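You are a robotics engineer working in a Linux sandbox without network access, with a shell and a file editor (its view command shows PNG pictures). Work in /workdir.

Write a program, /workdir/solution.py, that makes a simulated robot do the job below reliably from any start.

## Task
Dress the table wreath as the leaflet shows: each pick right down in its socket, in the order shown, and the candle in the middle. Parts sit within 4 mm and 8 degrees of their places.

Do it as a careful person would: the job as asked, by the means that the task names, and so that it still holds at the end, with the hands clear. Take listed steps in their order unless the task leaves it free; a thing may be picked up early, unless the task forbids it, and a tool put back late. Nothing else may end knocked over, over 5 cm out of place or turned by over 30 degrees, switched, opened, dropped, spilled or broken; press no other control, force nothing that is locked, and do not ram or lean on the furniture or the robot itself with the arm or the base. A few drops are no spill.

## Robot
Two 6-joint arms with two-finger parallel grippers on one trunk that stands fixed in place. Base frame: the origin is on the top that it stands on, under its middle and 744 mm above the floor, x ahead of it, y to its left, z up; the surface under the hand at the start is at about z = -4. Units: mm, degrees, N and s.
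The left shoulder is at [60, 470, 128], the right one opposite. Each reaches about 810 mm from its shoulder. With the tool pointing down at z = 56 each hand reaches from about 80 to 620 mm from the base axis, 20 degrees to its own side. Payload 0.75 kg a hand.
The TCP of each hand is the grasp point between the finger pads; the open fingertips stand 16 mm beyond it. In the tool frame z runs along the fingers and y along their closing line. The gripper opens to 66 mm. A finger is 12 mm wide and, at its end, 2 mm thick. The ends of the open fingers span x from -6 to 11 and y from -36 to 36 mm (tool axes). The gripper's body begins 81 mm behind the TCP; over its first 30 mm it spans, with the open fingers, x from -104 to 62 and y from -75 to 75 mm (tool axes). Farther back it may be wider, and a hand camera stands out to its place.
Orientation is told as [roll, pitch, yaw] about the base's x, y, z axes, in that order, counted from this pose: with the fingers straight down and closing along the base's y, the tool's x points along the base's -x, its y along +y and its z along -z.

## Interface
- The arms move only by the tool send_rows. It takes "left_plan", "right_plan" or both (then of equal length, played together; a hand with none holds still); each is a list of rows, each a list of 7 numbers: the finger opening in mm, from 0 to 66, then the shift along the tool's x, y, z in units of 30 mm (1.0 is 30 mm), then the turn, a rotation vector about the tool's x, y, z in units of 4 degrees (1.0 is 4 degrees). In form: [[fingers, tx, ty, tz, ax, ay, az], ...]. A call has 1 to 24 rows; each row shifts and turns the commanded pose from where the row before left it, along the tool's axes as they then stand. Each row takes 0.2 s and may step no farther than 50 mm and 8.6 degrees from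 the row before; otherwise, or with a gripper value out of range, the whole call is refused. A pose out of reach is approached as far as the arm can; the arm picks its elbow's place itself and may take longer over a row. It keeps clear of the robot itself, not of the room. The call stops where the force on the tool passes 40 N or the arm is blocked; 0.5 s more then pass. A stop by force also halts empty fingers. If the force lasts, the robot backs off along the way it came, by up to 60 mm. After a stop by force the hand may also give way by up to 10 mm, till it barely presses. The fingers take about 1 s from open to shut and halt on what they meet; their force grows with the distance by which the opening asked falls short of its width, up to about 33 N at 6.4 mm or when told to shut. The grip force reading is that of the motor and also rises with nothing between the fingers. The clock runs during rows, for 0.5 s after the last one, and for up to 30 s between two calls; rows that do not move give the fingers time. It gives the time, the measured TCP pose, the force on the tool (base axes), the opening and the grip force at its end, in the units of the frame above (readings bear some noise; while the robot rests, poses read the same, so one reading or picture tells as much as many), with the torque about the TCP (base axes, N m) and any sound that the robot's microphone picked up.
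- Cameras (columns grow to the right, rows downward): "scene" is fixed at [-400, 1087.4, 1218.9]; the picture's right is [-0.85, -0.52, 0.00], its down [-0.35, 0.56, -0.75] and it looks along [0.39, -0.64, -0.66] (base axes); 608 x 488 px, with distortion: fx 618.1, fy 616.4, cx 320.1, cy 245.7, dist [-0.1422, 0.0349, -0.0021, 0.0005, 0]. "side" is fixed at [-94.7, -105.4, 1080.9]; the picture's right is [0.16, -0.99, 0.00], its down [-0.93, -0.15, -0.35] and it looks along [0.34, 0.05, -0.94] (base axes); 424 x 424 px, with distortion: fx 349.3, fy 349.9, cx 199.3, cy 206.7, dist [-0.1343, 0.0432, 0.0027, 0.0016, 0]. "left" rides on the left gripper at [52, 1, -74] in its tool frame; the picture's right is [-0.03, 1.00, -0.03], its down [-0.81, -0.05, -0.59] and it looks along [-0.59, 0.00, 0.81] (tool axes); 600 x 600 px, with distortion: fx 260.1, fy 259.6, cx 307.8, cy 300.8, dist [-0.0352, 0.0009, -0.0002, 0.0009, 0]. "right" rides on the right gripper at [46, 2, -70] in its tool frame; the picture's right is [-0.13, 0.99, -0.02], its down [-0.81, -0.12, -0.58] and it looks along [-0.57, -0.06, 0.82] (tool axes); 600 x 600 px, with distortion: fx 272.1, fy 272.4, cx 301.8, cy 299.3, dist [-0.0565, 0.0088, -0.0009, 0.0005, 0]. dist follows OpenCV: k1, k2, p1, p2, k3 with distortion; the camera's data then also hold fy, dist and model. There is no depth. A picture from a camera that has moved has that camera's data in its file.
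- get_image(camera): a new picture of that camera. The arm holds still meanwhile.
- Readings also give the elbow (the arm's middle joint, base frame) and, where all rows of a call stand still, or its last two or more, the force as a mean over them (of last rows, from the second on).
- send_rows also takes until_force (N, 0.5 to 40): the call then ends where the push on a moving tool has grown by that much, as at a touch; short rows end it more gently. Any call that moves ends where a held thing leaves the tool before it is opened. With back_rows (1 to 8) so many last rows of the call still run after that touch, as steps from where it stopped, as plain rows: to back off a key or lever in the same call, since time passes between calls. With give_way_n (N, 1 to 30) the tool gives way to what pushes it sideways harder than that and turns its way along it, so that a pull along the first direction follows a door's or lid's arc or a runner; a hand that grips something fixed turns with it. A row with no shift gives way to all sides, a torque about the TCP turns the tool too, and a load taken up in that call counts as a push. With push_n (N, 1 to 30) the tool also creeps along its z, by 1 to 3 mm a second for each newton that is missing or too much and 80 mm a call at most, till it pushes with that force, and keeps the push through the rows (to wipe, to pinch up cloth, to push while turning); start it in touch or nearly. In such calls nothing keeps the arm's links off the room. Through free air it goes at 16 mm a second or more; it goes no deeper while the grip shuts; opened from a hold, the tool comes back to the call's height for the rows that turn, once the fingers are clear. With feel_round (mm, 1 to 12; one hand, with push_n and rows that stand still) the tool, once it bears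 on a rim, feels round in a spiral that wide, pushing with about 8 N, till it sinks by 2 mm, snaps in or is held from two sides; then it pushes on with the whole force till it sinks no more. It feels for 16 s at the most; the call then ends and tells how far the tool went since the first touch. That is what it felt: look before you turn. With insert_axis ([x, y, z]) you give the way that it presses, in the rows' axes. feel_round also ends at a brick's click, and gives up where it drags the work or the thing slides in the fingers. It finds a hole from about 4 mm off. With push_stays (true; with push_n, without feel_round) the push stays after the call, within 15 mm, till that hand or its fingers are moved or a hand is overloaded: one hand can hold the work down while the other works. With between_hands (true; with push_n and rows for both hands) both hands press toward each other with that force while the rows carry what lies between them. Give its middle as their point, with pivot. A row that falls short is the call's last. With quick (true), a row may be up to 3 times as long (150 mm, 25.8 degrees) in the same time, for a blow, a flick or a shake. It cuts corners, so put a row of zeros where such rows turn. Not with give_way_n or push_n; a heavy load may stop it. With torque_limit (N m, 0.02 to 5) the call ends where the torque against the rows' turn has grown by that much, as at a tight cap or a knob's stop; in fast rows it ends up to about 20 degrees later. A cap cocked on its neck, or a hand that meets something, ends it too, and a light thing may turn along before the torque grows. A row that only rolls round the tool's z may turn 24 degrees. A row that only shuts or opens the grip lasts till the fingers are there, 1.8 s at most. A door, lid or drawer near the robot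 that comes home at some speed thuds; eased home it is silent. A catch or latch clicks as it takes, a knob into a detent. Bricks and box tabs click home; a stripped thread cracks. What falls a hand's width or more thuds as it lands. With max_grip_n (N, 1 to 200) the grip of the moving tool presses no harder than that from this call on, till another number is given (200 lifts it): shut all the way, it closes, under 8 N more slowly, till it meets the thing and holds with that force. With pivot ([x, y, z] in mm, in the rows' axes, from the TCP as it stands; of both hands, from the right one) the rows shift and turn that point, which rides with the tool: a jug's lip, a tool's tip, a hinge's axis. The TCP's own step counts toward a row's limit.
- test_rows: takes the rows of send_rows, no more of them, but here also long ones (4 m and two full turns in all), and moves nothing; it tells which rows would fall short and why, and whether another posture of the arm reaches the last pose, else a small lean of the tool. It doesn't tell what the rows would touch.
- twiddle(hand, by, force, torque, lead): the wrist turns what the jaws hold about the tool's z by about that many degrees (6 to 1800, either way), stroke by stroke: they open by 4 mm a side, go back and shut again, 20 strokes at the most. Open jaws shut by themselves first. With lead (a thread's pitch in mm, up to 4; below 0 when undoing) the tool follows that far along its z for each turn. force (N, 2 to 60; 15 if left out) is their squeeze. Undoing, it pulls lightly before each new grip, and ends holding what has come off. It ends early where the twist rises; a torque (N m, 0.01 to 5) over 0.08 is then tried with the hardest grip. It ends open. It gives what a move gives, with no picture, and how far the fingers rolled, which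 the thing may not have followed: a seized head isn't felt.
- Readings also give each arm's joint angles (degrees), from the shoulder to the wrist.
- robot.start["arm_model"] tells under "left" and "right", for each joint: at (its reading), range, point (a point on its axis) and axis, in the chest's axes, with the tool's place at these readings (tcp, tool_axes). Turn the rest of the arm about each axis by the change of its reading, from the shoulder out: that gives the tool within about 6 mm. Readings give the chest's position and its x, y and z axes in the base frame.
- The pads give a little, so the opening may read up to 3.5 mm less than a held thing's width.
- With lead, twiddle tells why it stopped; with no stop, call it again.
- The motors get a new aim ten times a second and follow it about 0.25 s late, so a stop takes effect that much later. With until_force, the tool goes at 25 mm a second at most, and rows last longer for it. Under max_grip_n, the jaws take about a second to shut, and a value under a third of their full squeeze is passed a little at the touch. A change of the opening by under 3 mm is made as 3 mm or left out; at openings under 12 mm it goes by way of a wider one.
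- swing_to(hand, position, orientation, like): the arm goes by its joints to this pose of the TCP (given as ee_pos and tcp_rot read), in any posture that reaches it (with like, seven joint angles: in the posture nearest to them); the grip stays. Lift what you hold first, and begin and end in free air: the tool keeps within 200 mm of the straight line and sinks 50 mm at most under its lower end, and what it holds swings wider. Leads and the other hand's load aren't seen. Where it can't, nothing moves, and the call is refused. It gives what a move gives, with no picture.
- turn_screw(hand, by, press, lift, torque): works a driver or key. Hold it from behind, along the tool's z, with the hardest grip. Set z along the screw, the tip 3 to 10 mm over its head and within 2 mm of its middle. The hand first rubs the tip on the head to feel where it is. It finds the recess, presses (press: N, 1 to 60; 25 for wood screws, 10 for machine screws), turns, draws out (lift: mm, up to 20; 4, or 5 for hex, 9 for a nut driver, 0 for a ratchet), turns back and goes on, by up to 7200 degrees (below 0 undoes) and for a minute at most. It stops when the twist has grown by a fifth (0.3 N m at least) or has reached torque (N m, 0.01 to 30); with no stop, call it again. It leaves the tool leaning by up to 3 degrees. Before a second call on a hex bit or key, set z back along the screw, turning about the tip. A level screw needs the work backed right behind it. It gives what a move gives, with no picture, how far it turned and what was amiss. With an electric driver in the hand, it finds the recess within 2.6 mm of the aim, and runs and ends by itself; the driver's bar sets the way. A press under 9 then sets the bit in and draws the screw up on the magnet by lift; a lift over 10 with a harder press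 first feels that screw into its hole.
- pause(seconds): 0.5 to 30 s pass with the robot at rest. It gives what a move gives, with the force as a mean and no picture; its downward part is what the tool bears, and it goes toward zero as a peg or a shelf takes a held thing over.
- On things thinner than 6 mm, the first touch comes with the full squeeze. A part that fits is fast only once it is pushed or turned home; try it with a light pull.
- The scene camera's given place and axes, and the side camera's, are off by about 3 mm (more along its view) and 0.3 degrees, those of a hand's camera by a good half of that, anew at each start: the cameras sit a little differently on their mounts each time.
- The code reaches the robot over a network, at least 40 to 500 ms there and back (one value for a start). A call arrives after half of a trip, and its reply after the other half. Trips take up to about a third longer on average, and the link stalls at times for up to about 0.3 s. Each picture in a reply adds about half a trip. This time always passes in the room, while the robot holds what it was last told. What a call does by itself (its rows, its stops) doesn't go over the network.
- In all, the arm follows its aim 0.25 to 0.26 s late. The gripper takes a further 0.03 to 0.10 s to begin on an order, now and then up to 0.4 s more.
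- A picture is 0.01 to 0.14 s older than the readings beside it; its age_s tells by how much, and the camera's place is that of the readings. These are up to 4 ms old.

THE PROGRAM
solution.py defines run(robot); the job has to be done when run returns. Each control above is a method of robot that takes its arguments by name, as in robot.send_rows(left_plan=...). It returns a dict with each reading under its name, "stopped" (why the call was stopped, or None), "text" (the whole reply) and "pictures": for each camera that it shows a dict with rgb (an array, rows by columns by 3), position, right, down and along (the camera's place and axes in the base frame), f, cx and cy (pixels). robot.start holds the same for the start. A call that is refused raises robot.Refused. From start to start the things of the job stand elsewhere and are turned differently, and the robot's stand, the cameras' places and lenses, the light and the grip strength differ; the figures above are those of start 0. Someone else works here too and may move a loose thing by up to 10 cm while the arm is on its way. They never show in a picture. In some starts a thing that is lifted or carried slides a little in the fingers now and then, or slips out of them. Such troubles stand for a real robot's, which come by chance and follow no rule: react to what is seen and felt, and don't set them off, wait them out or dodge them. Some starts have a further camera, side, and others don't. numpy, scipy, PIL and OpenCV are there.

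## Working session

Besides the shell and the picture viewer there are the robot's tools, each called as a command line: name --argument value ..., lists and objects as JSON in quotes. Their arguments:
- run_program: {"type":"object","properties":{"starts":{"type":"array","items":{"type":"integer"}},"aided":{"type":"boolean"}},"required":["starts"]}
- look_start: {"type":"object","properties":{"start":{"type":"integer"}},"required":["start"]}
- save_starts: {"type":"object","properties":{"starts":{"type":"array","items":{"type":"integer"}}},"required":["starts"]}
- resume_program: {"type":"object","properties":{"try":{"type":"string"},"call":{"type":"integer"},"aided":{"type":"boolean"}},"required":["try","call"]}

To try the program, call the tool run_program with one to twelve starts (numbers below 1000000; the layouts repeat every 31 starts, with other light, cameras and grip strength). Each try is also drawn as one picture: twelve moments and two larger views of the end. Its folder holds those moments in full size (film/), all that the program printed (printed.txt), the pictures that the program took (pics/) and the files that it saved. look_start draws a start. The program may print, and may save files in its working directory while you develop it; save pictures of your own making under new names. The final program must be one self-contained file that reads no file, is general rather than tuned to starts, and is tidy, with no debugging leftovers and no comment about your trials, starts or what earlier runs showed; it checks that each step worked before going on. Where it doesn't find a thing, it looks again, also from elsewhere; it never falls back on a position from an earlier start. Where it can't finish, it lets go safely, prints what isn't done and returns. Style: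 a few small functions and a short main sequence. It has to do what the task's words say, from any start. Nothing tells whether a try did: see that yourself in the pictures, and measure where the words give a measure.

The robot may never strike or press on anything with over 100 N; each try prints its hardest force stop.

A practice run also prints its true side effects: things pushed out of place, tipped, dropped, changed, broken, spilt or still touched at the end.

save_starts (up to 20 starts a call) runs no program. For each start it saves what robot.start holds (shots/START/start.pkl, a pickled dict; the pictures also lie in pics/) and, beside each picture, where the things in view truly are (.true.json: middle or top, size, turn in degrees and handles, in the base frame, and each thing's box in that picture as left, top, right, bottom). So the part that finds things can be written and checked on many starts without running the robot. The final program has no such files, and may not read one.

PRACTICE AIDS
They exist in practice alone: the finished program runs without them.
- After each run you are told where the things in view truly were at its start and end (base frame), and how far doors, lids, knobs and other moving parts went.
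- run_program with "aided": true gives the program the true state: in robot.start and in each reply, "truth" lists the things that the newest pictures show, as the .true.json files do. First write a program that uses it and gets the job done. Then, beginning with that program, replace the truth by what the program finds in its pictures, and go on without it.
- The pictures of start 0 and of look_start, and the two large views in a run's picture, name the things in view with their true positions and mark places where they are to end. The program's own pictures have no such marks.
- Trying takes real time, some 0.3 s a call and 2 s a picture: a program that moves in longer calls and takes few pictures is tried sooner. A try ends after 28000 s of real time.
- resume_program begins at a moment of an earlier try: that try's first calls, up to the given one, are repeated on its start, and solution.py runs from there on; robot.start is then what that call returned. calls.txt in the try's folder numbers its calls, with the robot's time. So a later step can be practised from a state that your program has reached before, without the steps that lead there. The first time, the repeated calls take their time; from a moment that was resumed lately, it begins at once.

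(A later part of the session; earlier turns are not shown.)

View /workdir/dev/m_scene.png

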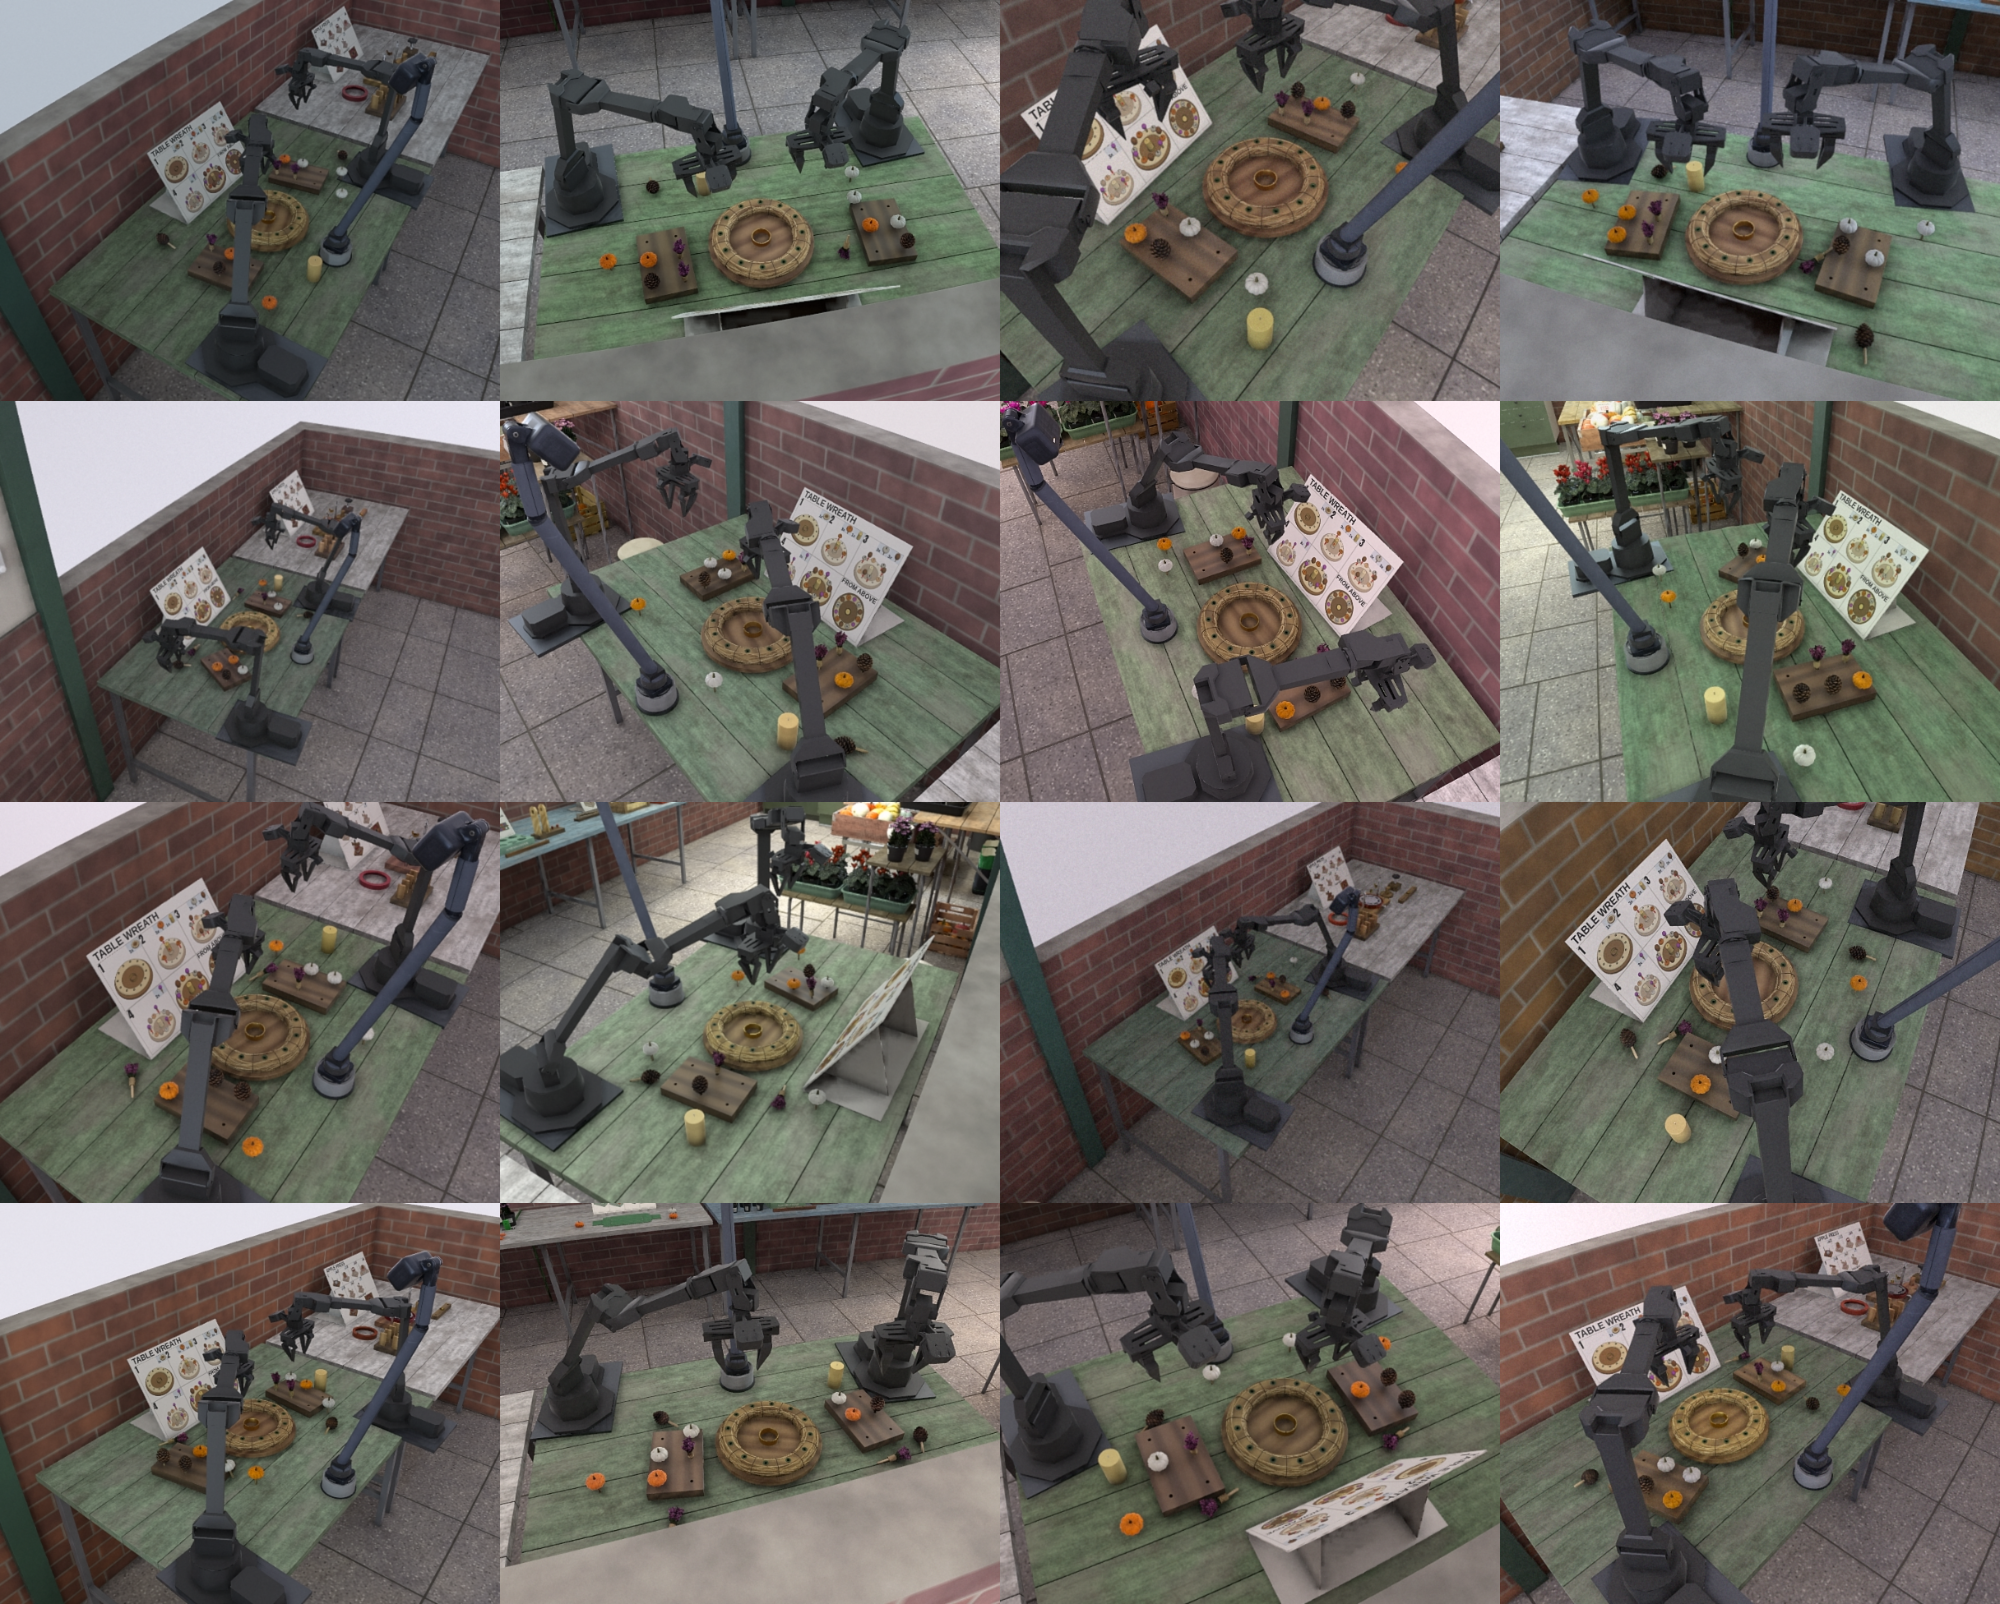

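View /workdir/dev/m_side.png

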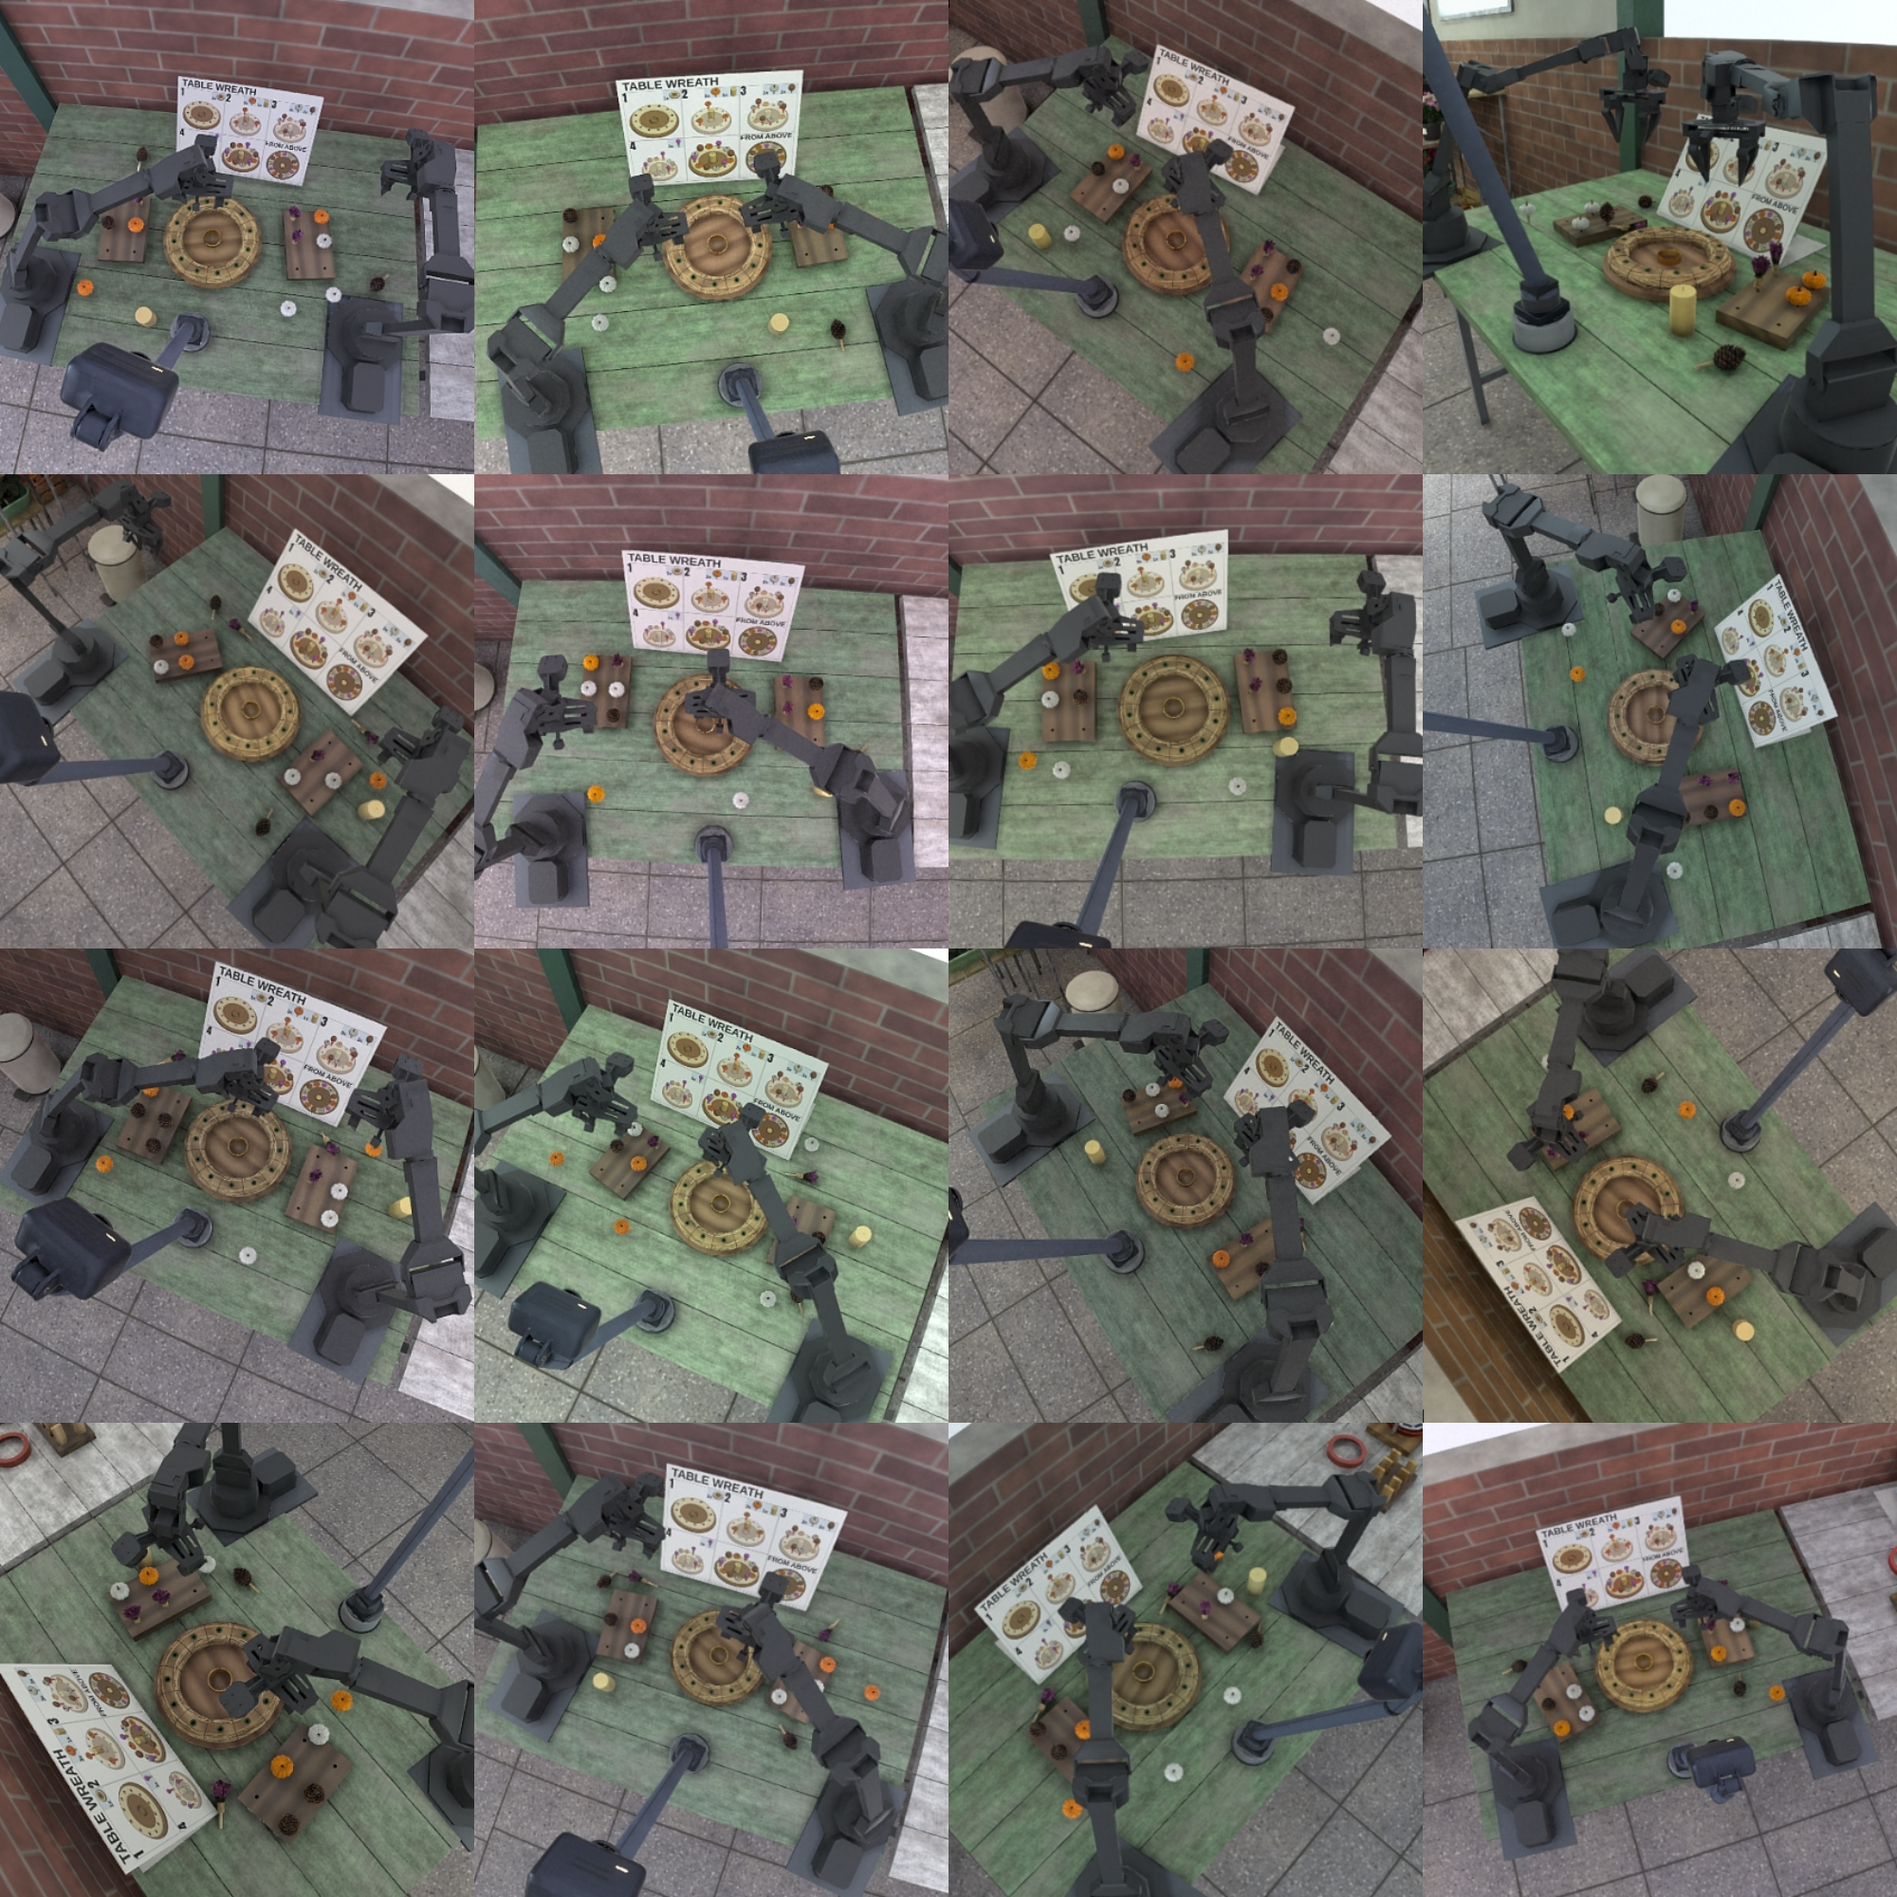

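View /workdir/dev/m_left.png

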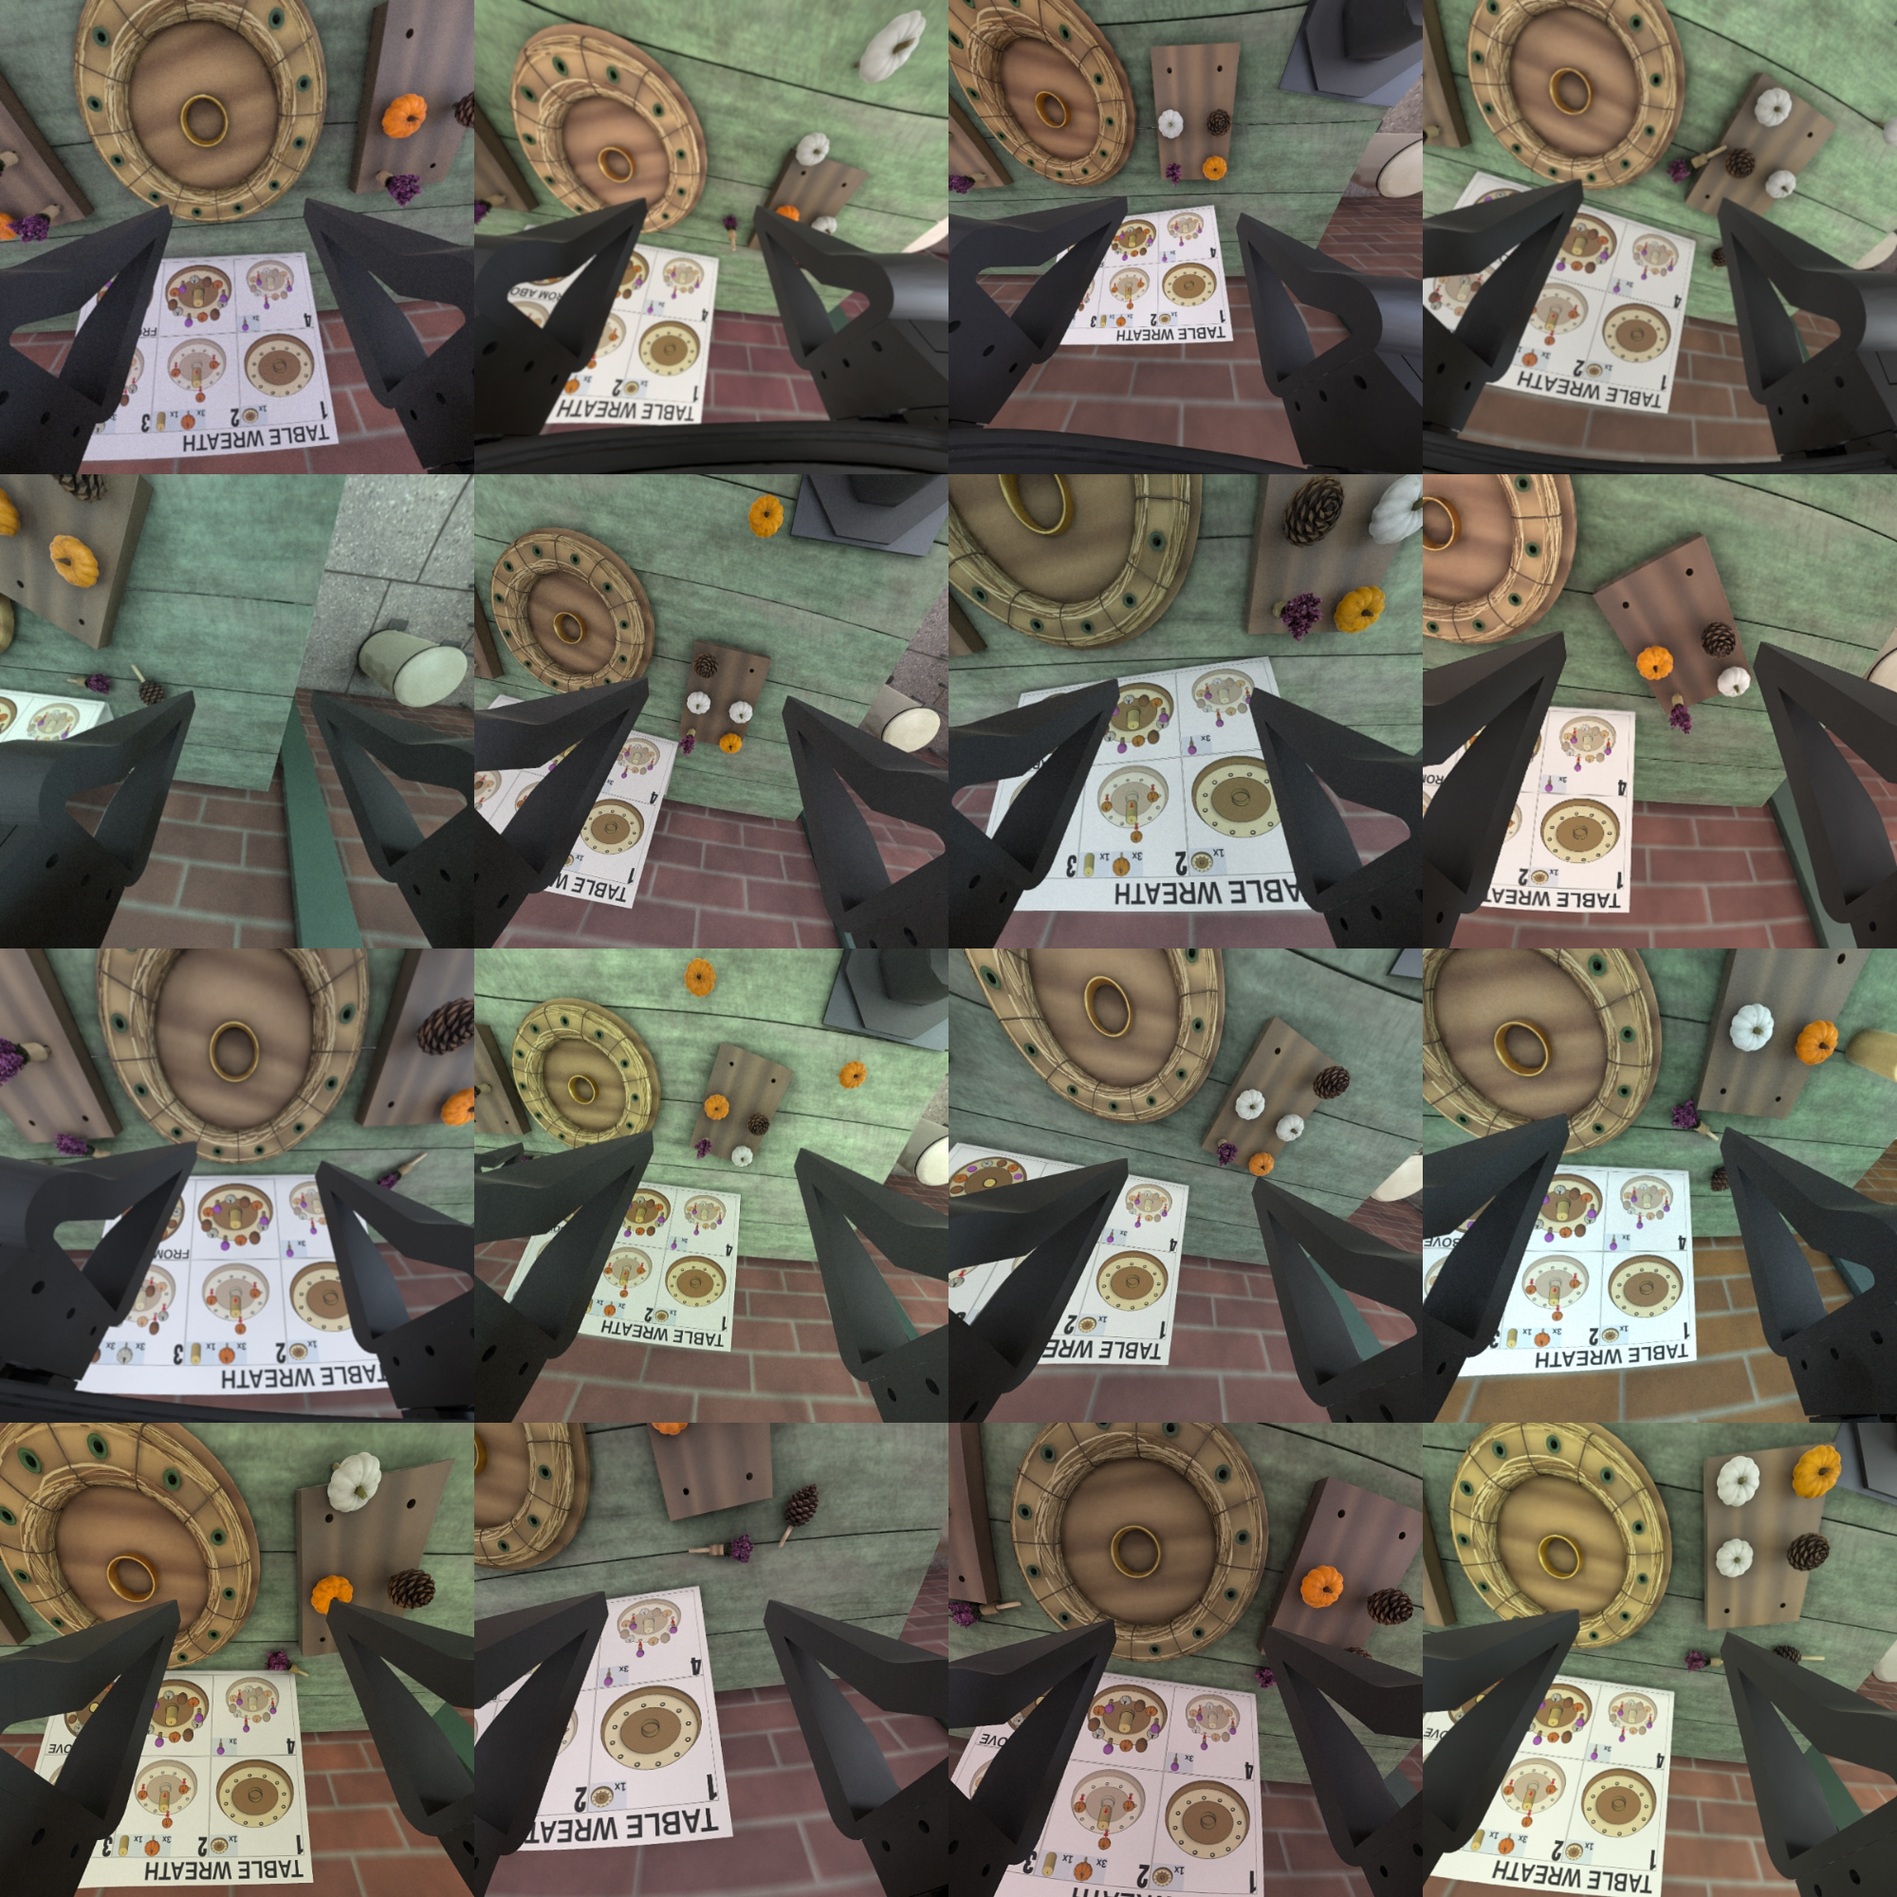

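```bash
cd /workdir && python3 -c "
import json,pickle,numpy as np
for i in range(16):
    t=json.load(open(f'shots/{i}/pics/000_scene.true.json'))['things']
    print('--',i,len(t))
    s=''
    for o in t:
        n=o['name'].split()[0][:5]
        loose = o['foot_top_z'][0]<t[0]['foot_top_z'][0]+1.5 and n not in('straw','pick')
        if n in('straw','pick') or loose: s+=f\"{n}{[int(x) for x in o['centre']]} y{int(o['yaw'])} t{o['tilt']}; \"
    print(s)
    print({o['name'].split()[0]:[int(x) for x in o['size']] for o in t}, t[0]['foot_top_z'])
"
python3 -c "
import cv2,numpy as np
a=cv2.imread('/workdir/shots/6/pics/000_left.png')[230:560,0:600][::-1,::-1]
b=cv2.imread('/workdir/shots/8/pics/000_left.png')[270:600,0:600][::-1,::-1]
cv2.imwrite('/workdir/dev/a.png',cv2.resize(np.vstack([a,b]),None,fx=2.2,fy=2.2,interpolation=cv2.INTER_CUBIC))
"
```

```text
-- 0 16
straw[266, -15, 21] y-73 t0; pumpk[65, 307, 28] y-102 t0; pine[217, -506, 11] y36 t72; gourd[98, -248, 30] y68 t0; pine[497, 256, 12] y84 t76; gourd[153, -367, 30] y40 t0; pilla[16, 122, 35] y-132 t0; pick[294, -290, 9] y-80 t0; pick[260, 246, 9] y-83 t0; 
{'straw': [285, 285, 49], 'pumpkin': [44, 44, 65], 'pine': [40, 40, 81], 'gourd': [42, 42, 68], 'heather': [39, 39, 93], 'pillar': [43, 43, 79], 'pick': [134, 202, 27]} [-4.0, 45.0]
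-- 1 16
straw[351, -18, 15] y-75 t0; pumpk[324, -414, 23] y175 t0; pine[67, -265, 6] y97 t76; gourd[212, 301, 24] y-175 t0; heath[454, 178, 37] y-172 t180; gourd[303, 267, 24] y-79 t0; pilla[123, -119, 29] y-65 t0; pick[352, -274, 4] y-92 t0; pick[416, 304, 4] y-99 t0; 
{'straw': [280, 280, 48], 'pumpkin': [44, 43, 63], 'pine': [39, 39, 80], 'gourd': [41, 41, 67], 'heather': [39, 39, 92], 'pillar': [42, 42, 77], 'pick': [131, 199, 26]} [-9.0, 39.0]
-- 2 16
straw[253, -32, 23] y-92 t0; pumpk[46, -282, 31] y-95 t0; gourd[354, -493, 32] y-96 t0; gourd[62, 170, 32] y113 t0; pilla[-6, 225, 38] y-171 t0; pick[242, 224, 11] y-81 t0; pick[332, -284, 11] y-76 t0; 
{'straw': [290, 290, 50], 'pumpkin': [45, 44, 66], 'pine': [41, 41, 83], 'gourd': [43, 43, 69], 'heather': [40, 40, 95], 'pillar': [44, 44, 80], 'pick': [136, 206, 27]} [-2.0, 48.0]
-- 3 16
straw[321, -18, 24] y-105 t0; pumpk[264, -425, 32] y79 t0; pine[112, -273, 15] y45 t76; gourd[279, 415, 33] y-109 t0; heath[386, 158, 24] y-168 t99; pine[582, 258, 15] y-91 t76; pilla[157, -171, 39] y109 t0; pick[313, -269, 13] y-90 t0; pick[377, 246, 13] y-106 t0; 
{'straw': [283, 283, 49], 'pumpkin': [44, 43, 64], 'pine': [40, 40, 81], 'gourd': [42, 42, 67], 'heather': [39, 39, 93], 'pillar': [43, 43, 78], 'pick': [133, 201, 26]} [-1.0, 48.0]
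-- 4 16
straw[286, -52, 23] y-113 t0; pine[77, -294, 13] y-81 t76; heath[473, -338, 9] y-12 t79; heath[476, 158, 9] y-177 t79; pumpk[369, -450, 31] y75 t0; pine[478, 281, 13] y119 t76; pilla[291, -484, 38] y-100 t0; pick[287, -316, 11] y-96 t0; pick[286, 225, 11] y-125 t0; 
{'straw': [299, 299, 52], 'pumpkin': [47, 46, 68], 'pine': [42, 42, 86], 'gourd': [44, 44, 71], 'heather': [41, 41, 98], 'pillar': [45, 45, 83], 'pick': [140, 213, 28]} [-3.0, 48.0]
-- 5 16
straw[342, 2, 16] y-111 t0; pumpk[162, 316, 24] y-165 t0; pine[226, -439, 6] y-171 t72; gourd[122, -83, 26] y-100 t0; pilla[139, -320, 32] y120 t0; pick[356, -273, 4] y-94 t0; leafl[655, -33, 132] y-99 t0; 
{'straw': [301, 301, 52], 'pumpkin': [47, 46, 68], 'pine': [42, 42, 86], 'gourd': [44, 44, 72], 'heather': [42, 42, 99], 'pillar': [46, 46, 83], 'pick': [141, 214, 28], 'leaflet': [448, 205, 283]} [-10.0, 42.0]
-- 6 16
straw[250, -81, 22] y-75 t0; pumpk[84, 285, 30] y42 t0; gourd[58, -258, 32] y-2 t0; gourd[67, 193, 32] y95 t0; pilla[166, -377, 38] y-136 t0; leafl[536, 7, 125] y-78 t0; pick[316, -323, 10] y-80 t0; 
{'straw': [303, 303, 52], 'pumpkin': [47, 47, 69], 'pine': [43, 43, 87], 'gourd': [45, 45, 72], 'heather': [42, 42, 99], 'pillar': [46, 46, 84], 'leaflet': [409, 188, 259], 'pick': [142, 215, 28]} [-4.0, 48.0]
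-- 7 16
straw[285, -6, 20] y78 t0; pumpk[106, 174, 27] y-4 t0; gourd[115, 319, 29] y-27 t0; gourd[205, -417, 29] y-165 t0; pilla[97, -236, 34] y-164 t0; pick[409, 260, 9] y-59 t0; leafl[624, 11, 118] y-92 t0; 
{'straw': [282, 282, 49], 'pumpkin': [44, 43, 64], 'pine': [40, 40, 81], 'gourd': [42, 42, 67], 'heather': [39, 39, 93], 'pillar': [43, 43, 78], 'pick': [132, 201, 26], 'leaflet': [389, 178, 246]} [-5.0, 44.0]
-- 8 16
straw[252, -1, 20] y-100 t0; pumpk[33, 295, 28] y-65 t0; heath[386, -216, 22] y-60 t58; gourd[2, -164, 30] y-143 t0; heath[408, 315, 6] y44 t79; pumpk[422, -337, 28] y159 t0; heath[257, -220, 48] y-13 t5; pilla[306, -475, 36] y157 t0; leafl[540, 11, 137] y-87 t0; pick[212, 248, 8] y-84 t0; 
{'straw': [303, 303, 52], 'pumpkin': [47, 46, 69], 'pine': [43, 43, 87], 'gourd': [45, 45, 72], 'heather': [42, 42, 99], 'pillar': [46, 46, 84], 'leaflet': [453, 208, 286], 'pick': [142, 215, 28]} [-6.0, 46.0]
-- 9 16
straw[322, -24, 16] y-89 t0; pumpk[231, 423, 23] y3 t0; pine[190, -309, 8] y126 t80; heath[497, -180, 4] y23 t78; gourd[580, -168, 25] y-13 t0; pumpk[148, 170, 23] y-48 t0; gourd[152, -240, 25] y-171 t0; pilla[401, -383, 30] y-111 t0; pick[340, -250, 5] y-85 t0; leafl[620, 86, 128] y-89 t0; 
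{'straw': [270, 270, 47], 'pumpkin': [42, 41, 61], 'pine': [38, 38, 77], 'gourd': [40, 40, 64], 'heather': [37, 37, 88], 'pillar': [41, 41, 74], 'pick': [127, 192, 25], 'leaflet': [429, 197, 271]} [-8.0, 39.0]
-- 10 16
straw[247, 49, 18] y-89 t0; pine[19, -306, 10] y62 t76; heath[379, -256, 6] y157 t79; gourd[267, -443, 27] y-94 t0; heath[243, -181, 42] y-4 t5; pilla[103, 258, 32] y-125 t0; leafl[569, -29, 121] y-95 t0; pick[237, -220, 7] y-98 t0; 
{'straw': [268, 268, 46], 'pumpkin': [42, 41, 61], 'pine': [38, 38, 77], 'gourd': [39, 40, 64], 'heather': [37, 37, 88], 'pillar': [41, 41, 74], 'leaflet': [400, 183, 253], 'pick': [126, 191, 25]} [-5.0, 41.0]
-- 11 16
straw[357, -28, 23] y-79 t0; pumpk[79, -127, 31] y100 t0; pine[93, -247, 14] y94 t76; gourd[272, -453, 32] y-20 t0; heath[451, 179, 10] y-33 t79; pine[535, 247, 14] y49 t76; gourd[98, 91, 32] y159 t0; pilla[322, 383, 38] y10 t0; pick[329, -279, 12] y-97 t0; pick[321, 238, 12] y-93 t0; 
{'straw': [286, 286, 49], 'pumpkin': [45, 44, 65], 'pine': [40, 40, 82], 'gourd': [42, 42, 68], 'heather': [39, 39, 94], 'pillar': [43, 43, 79], 'pick': [134, 203, 27]} [-2.0, 48.0]
-- 12 16
straw[393, -50, 26] y-93 t0; pumpk[199, 154, 35] y-158 t0; pine[185, -235, 17] y7 t80; gourd[250, -320, 37] y-96 t0; heath[548, 179, 12] y-36 t78; gourd[284, 182, 35] y-91 t21; pilla[367, -442, 42] y-161 t0; pick[390, -330, 14] y-93 t0; pick[387, 235, 14] y-77 t0; 
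{'straw': [313, 313, 54], 'pumpkin': [49, 48, 71], 'pine': [44, 44, 90], 'gourd': [46, 46, 75], 'heather': [43, 43, 103], 'pillar': [47, 47, 86], 'pick': [147, 222, 29]} [-1.0, 53.0]
-- 13 16
straw[271, 48, 17] y-105 t0; pumpk[364, -369, 24] y-66 t0; pine[157, -215, 8] y-37 t76; heath[486, -199, 4] y-110 t79; heath[376, 349, 4] y-172 t79; pine[332, 444, 8] y-108 t76; pilla[63, 291, 31] y31 t0; pick[232, 319, 6] y-76 t0; pick[309, -187, 6] y-93 t0; 
{'straw': [274, 274, 47], 'pumpkin': [43, 42, 62], 'pine': [39, 39, 79], 'gourd': [40, 41, 65], 'heather': [38, 38, 90], 'pillar': [42, 42, 76], 'pick': [129, 195, 26]} [-7.0, 40.0]
-- 14 16
straw[326, 1, 20] y-81 t0; pumpk[264, 374, 29] y-1 t0; pine[142, -257, 12] y-164 t80; heath[400, -220, 7] y4 t79; gourd[104, -66, 30] y101 t0; heath[491, 215, 7] y3 t79; pumpk[364, -403, 29] y-70 t0; gourd[118, 173, 30] y-73 t0; pilla[222, -382, 36] y-156 t0; pick[360, 248, 9] y-100 t0; leafl[599, -32, 118] y-98 t0; 
{'straw': [297, 297, 51], 'pumpkin': [46, 46, 67], 'pine': [42, 42, 85], 'gourd': [44, 44, 71], 'heather': [41, 41, 97], 'pillar': [45, 45, 82], 'pick': [139, 211, 28], 'leaflet': [391, 179, 247]} [-5.0, 46.0]
-- 15 16
straw[324, 48, 26] y-91 t0; pine[184, -227, 16] y-115 t76; heath[552, -250, 12] y-33 t79; heath[458, 315, 12] y4 t79; pumpk[120, -322, 34] y-20 t0; pine[410, 449, 26] y-176 t113; pilla[382, -345, 42] y132 t0; pick[367, -228, 13] y-90 t0; pick[264, 317, 13] y-72 t0; 
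{'straw': [309, 309, 53], 'pumpkin': [48, 47, 70], 'pine': [43, 43, 88], 'gourd': [45, 46, 74], 'heather': [43, 43, 101], 'pillar': [47, 47, 85], 'pick': [145, 219, 29]} [-1.0, 52.0]
```

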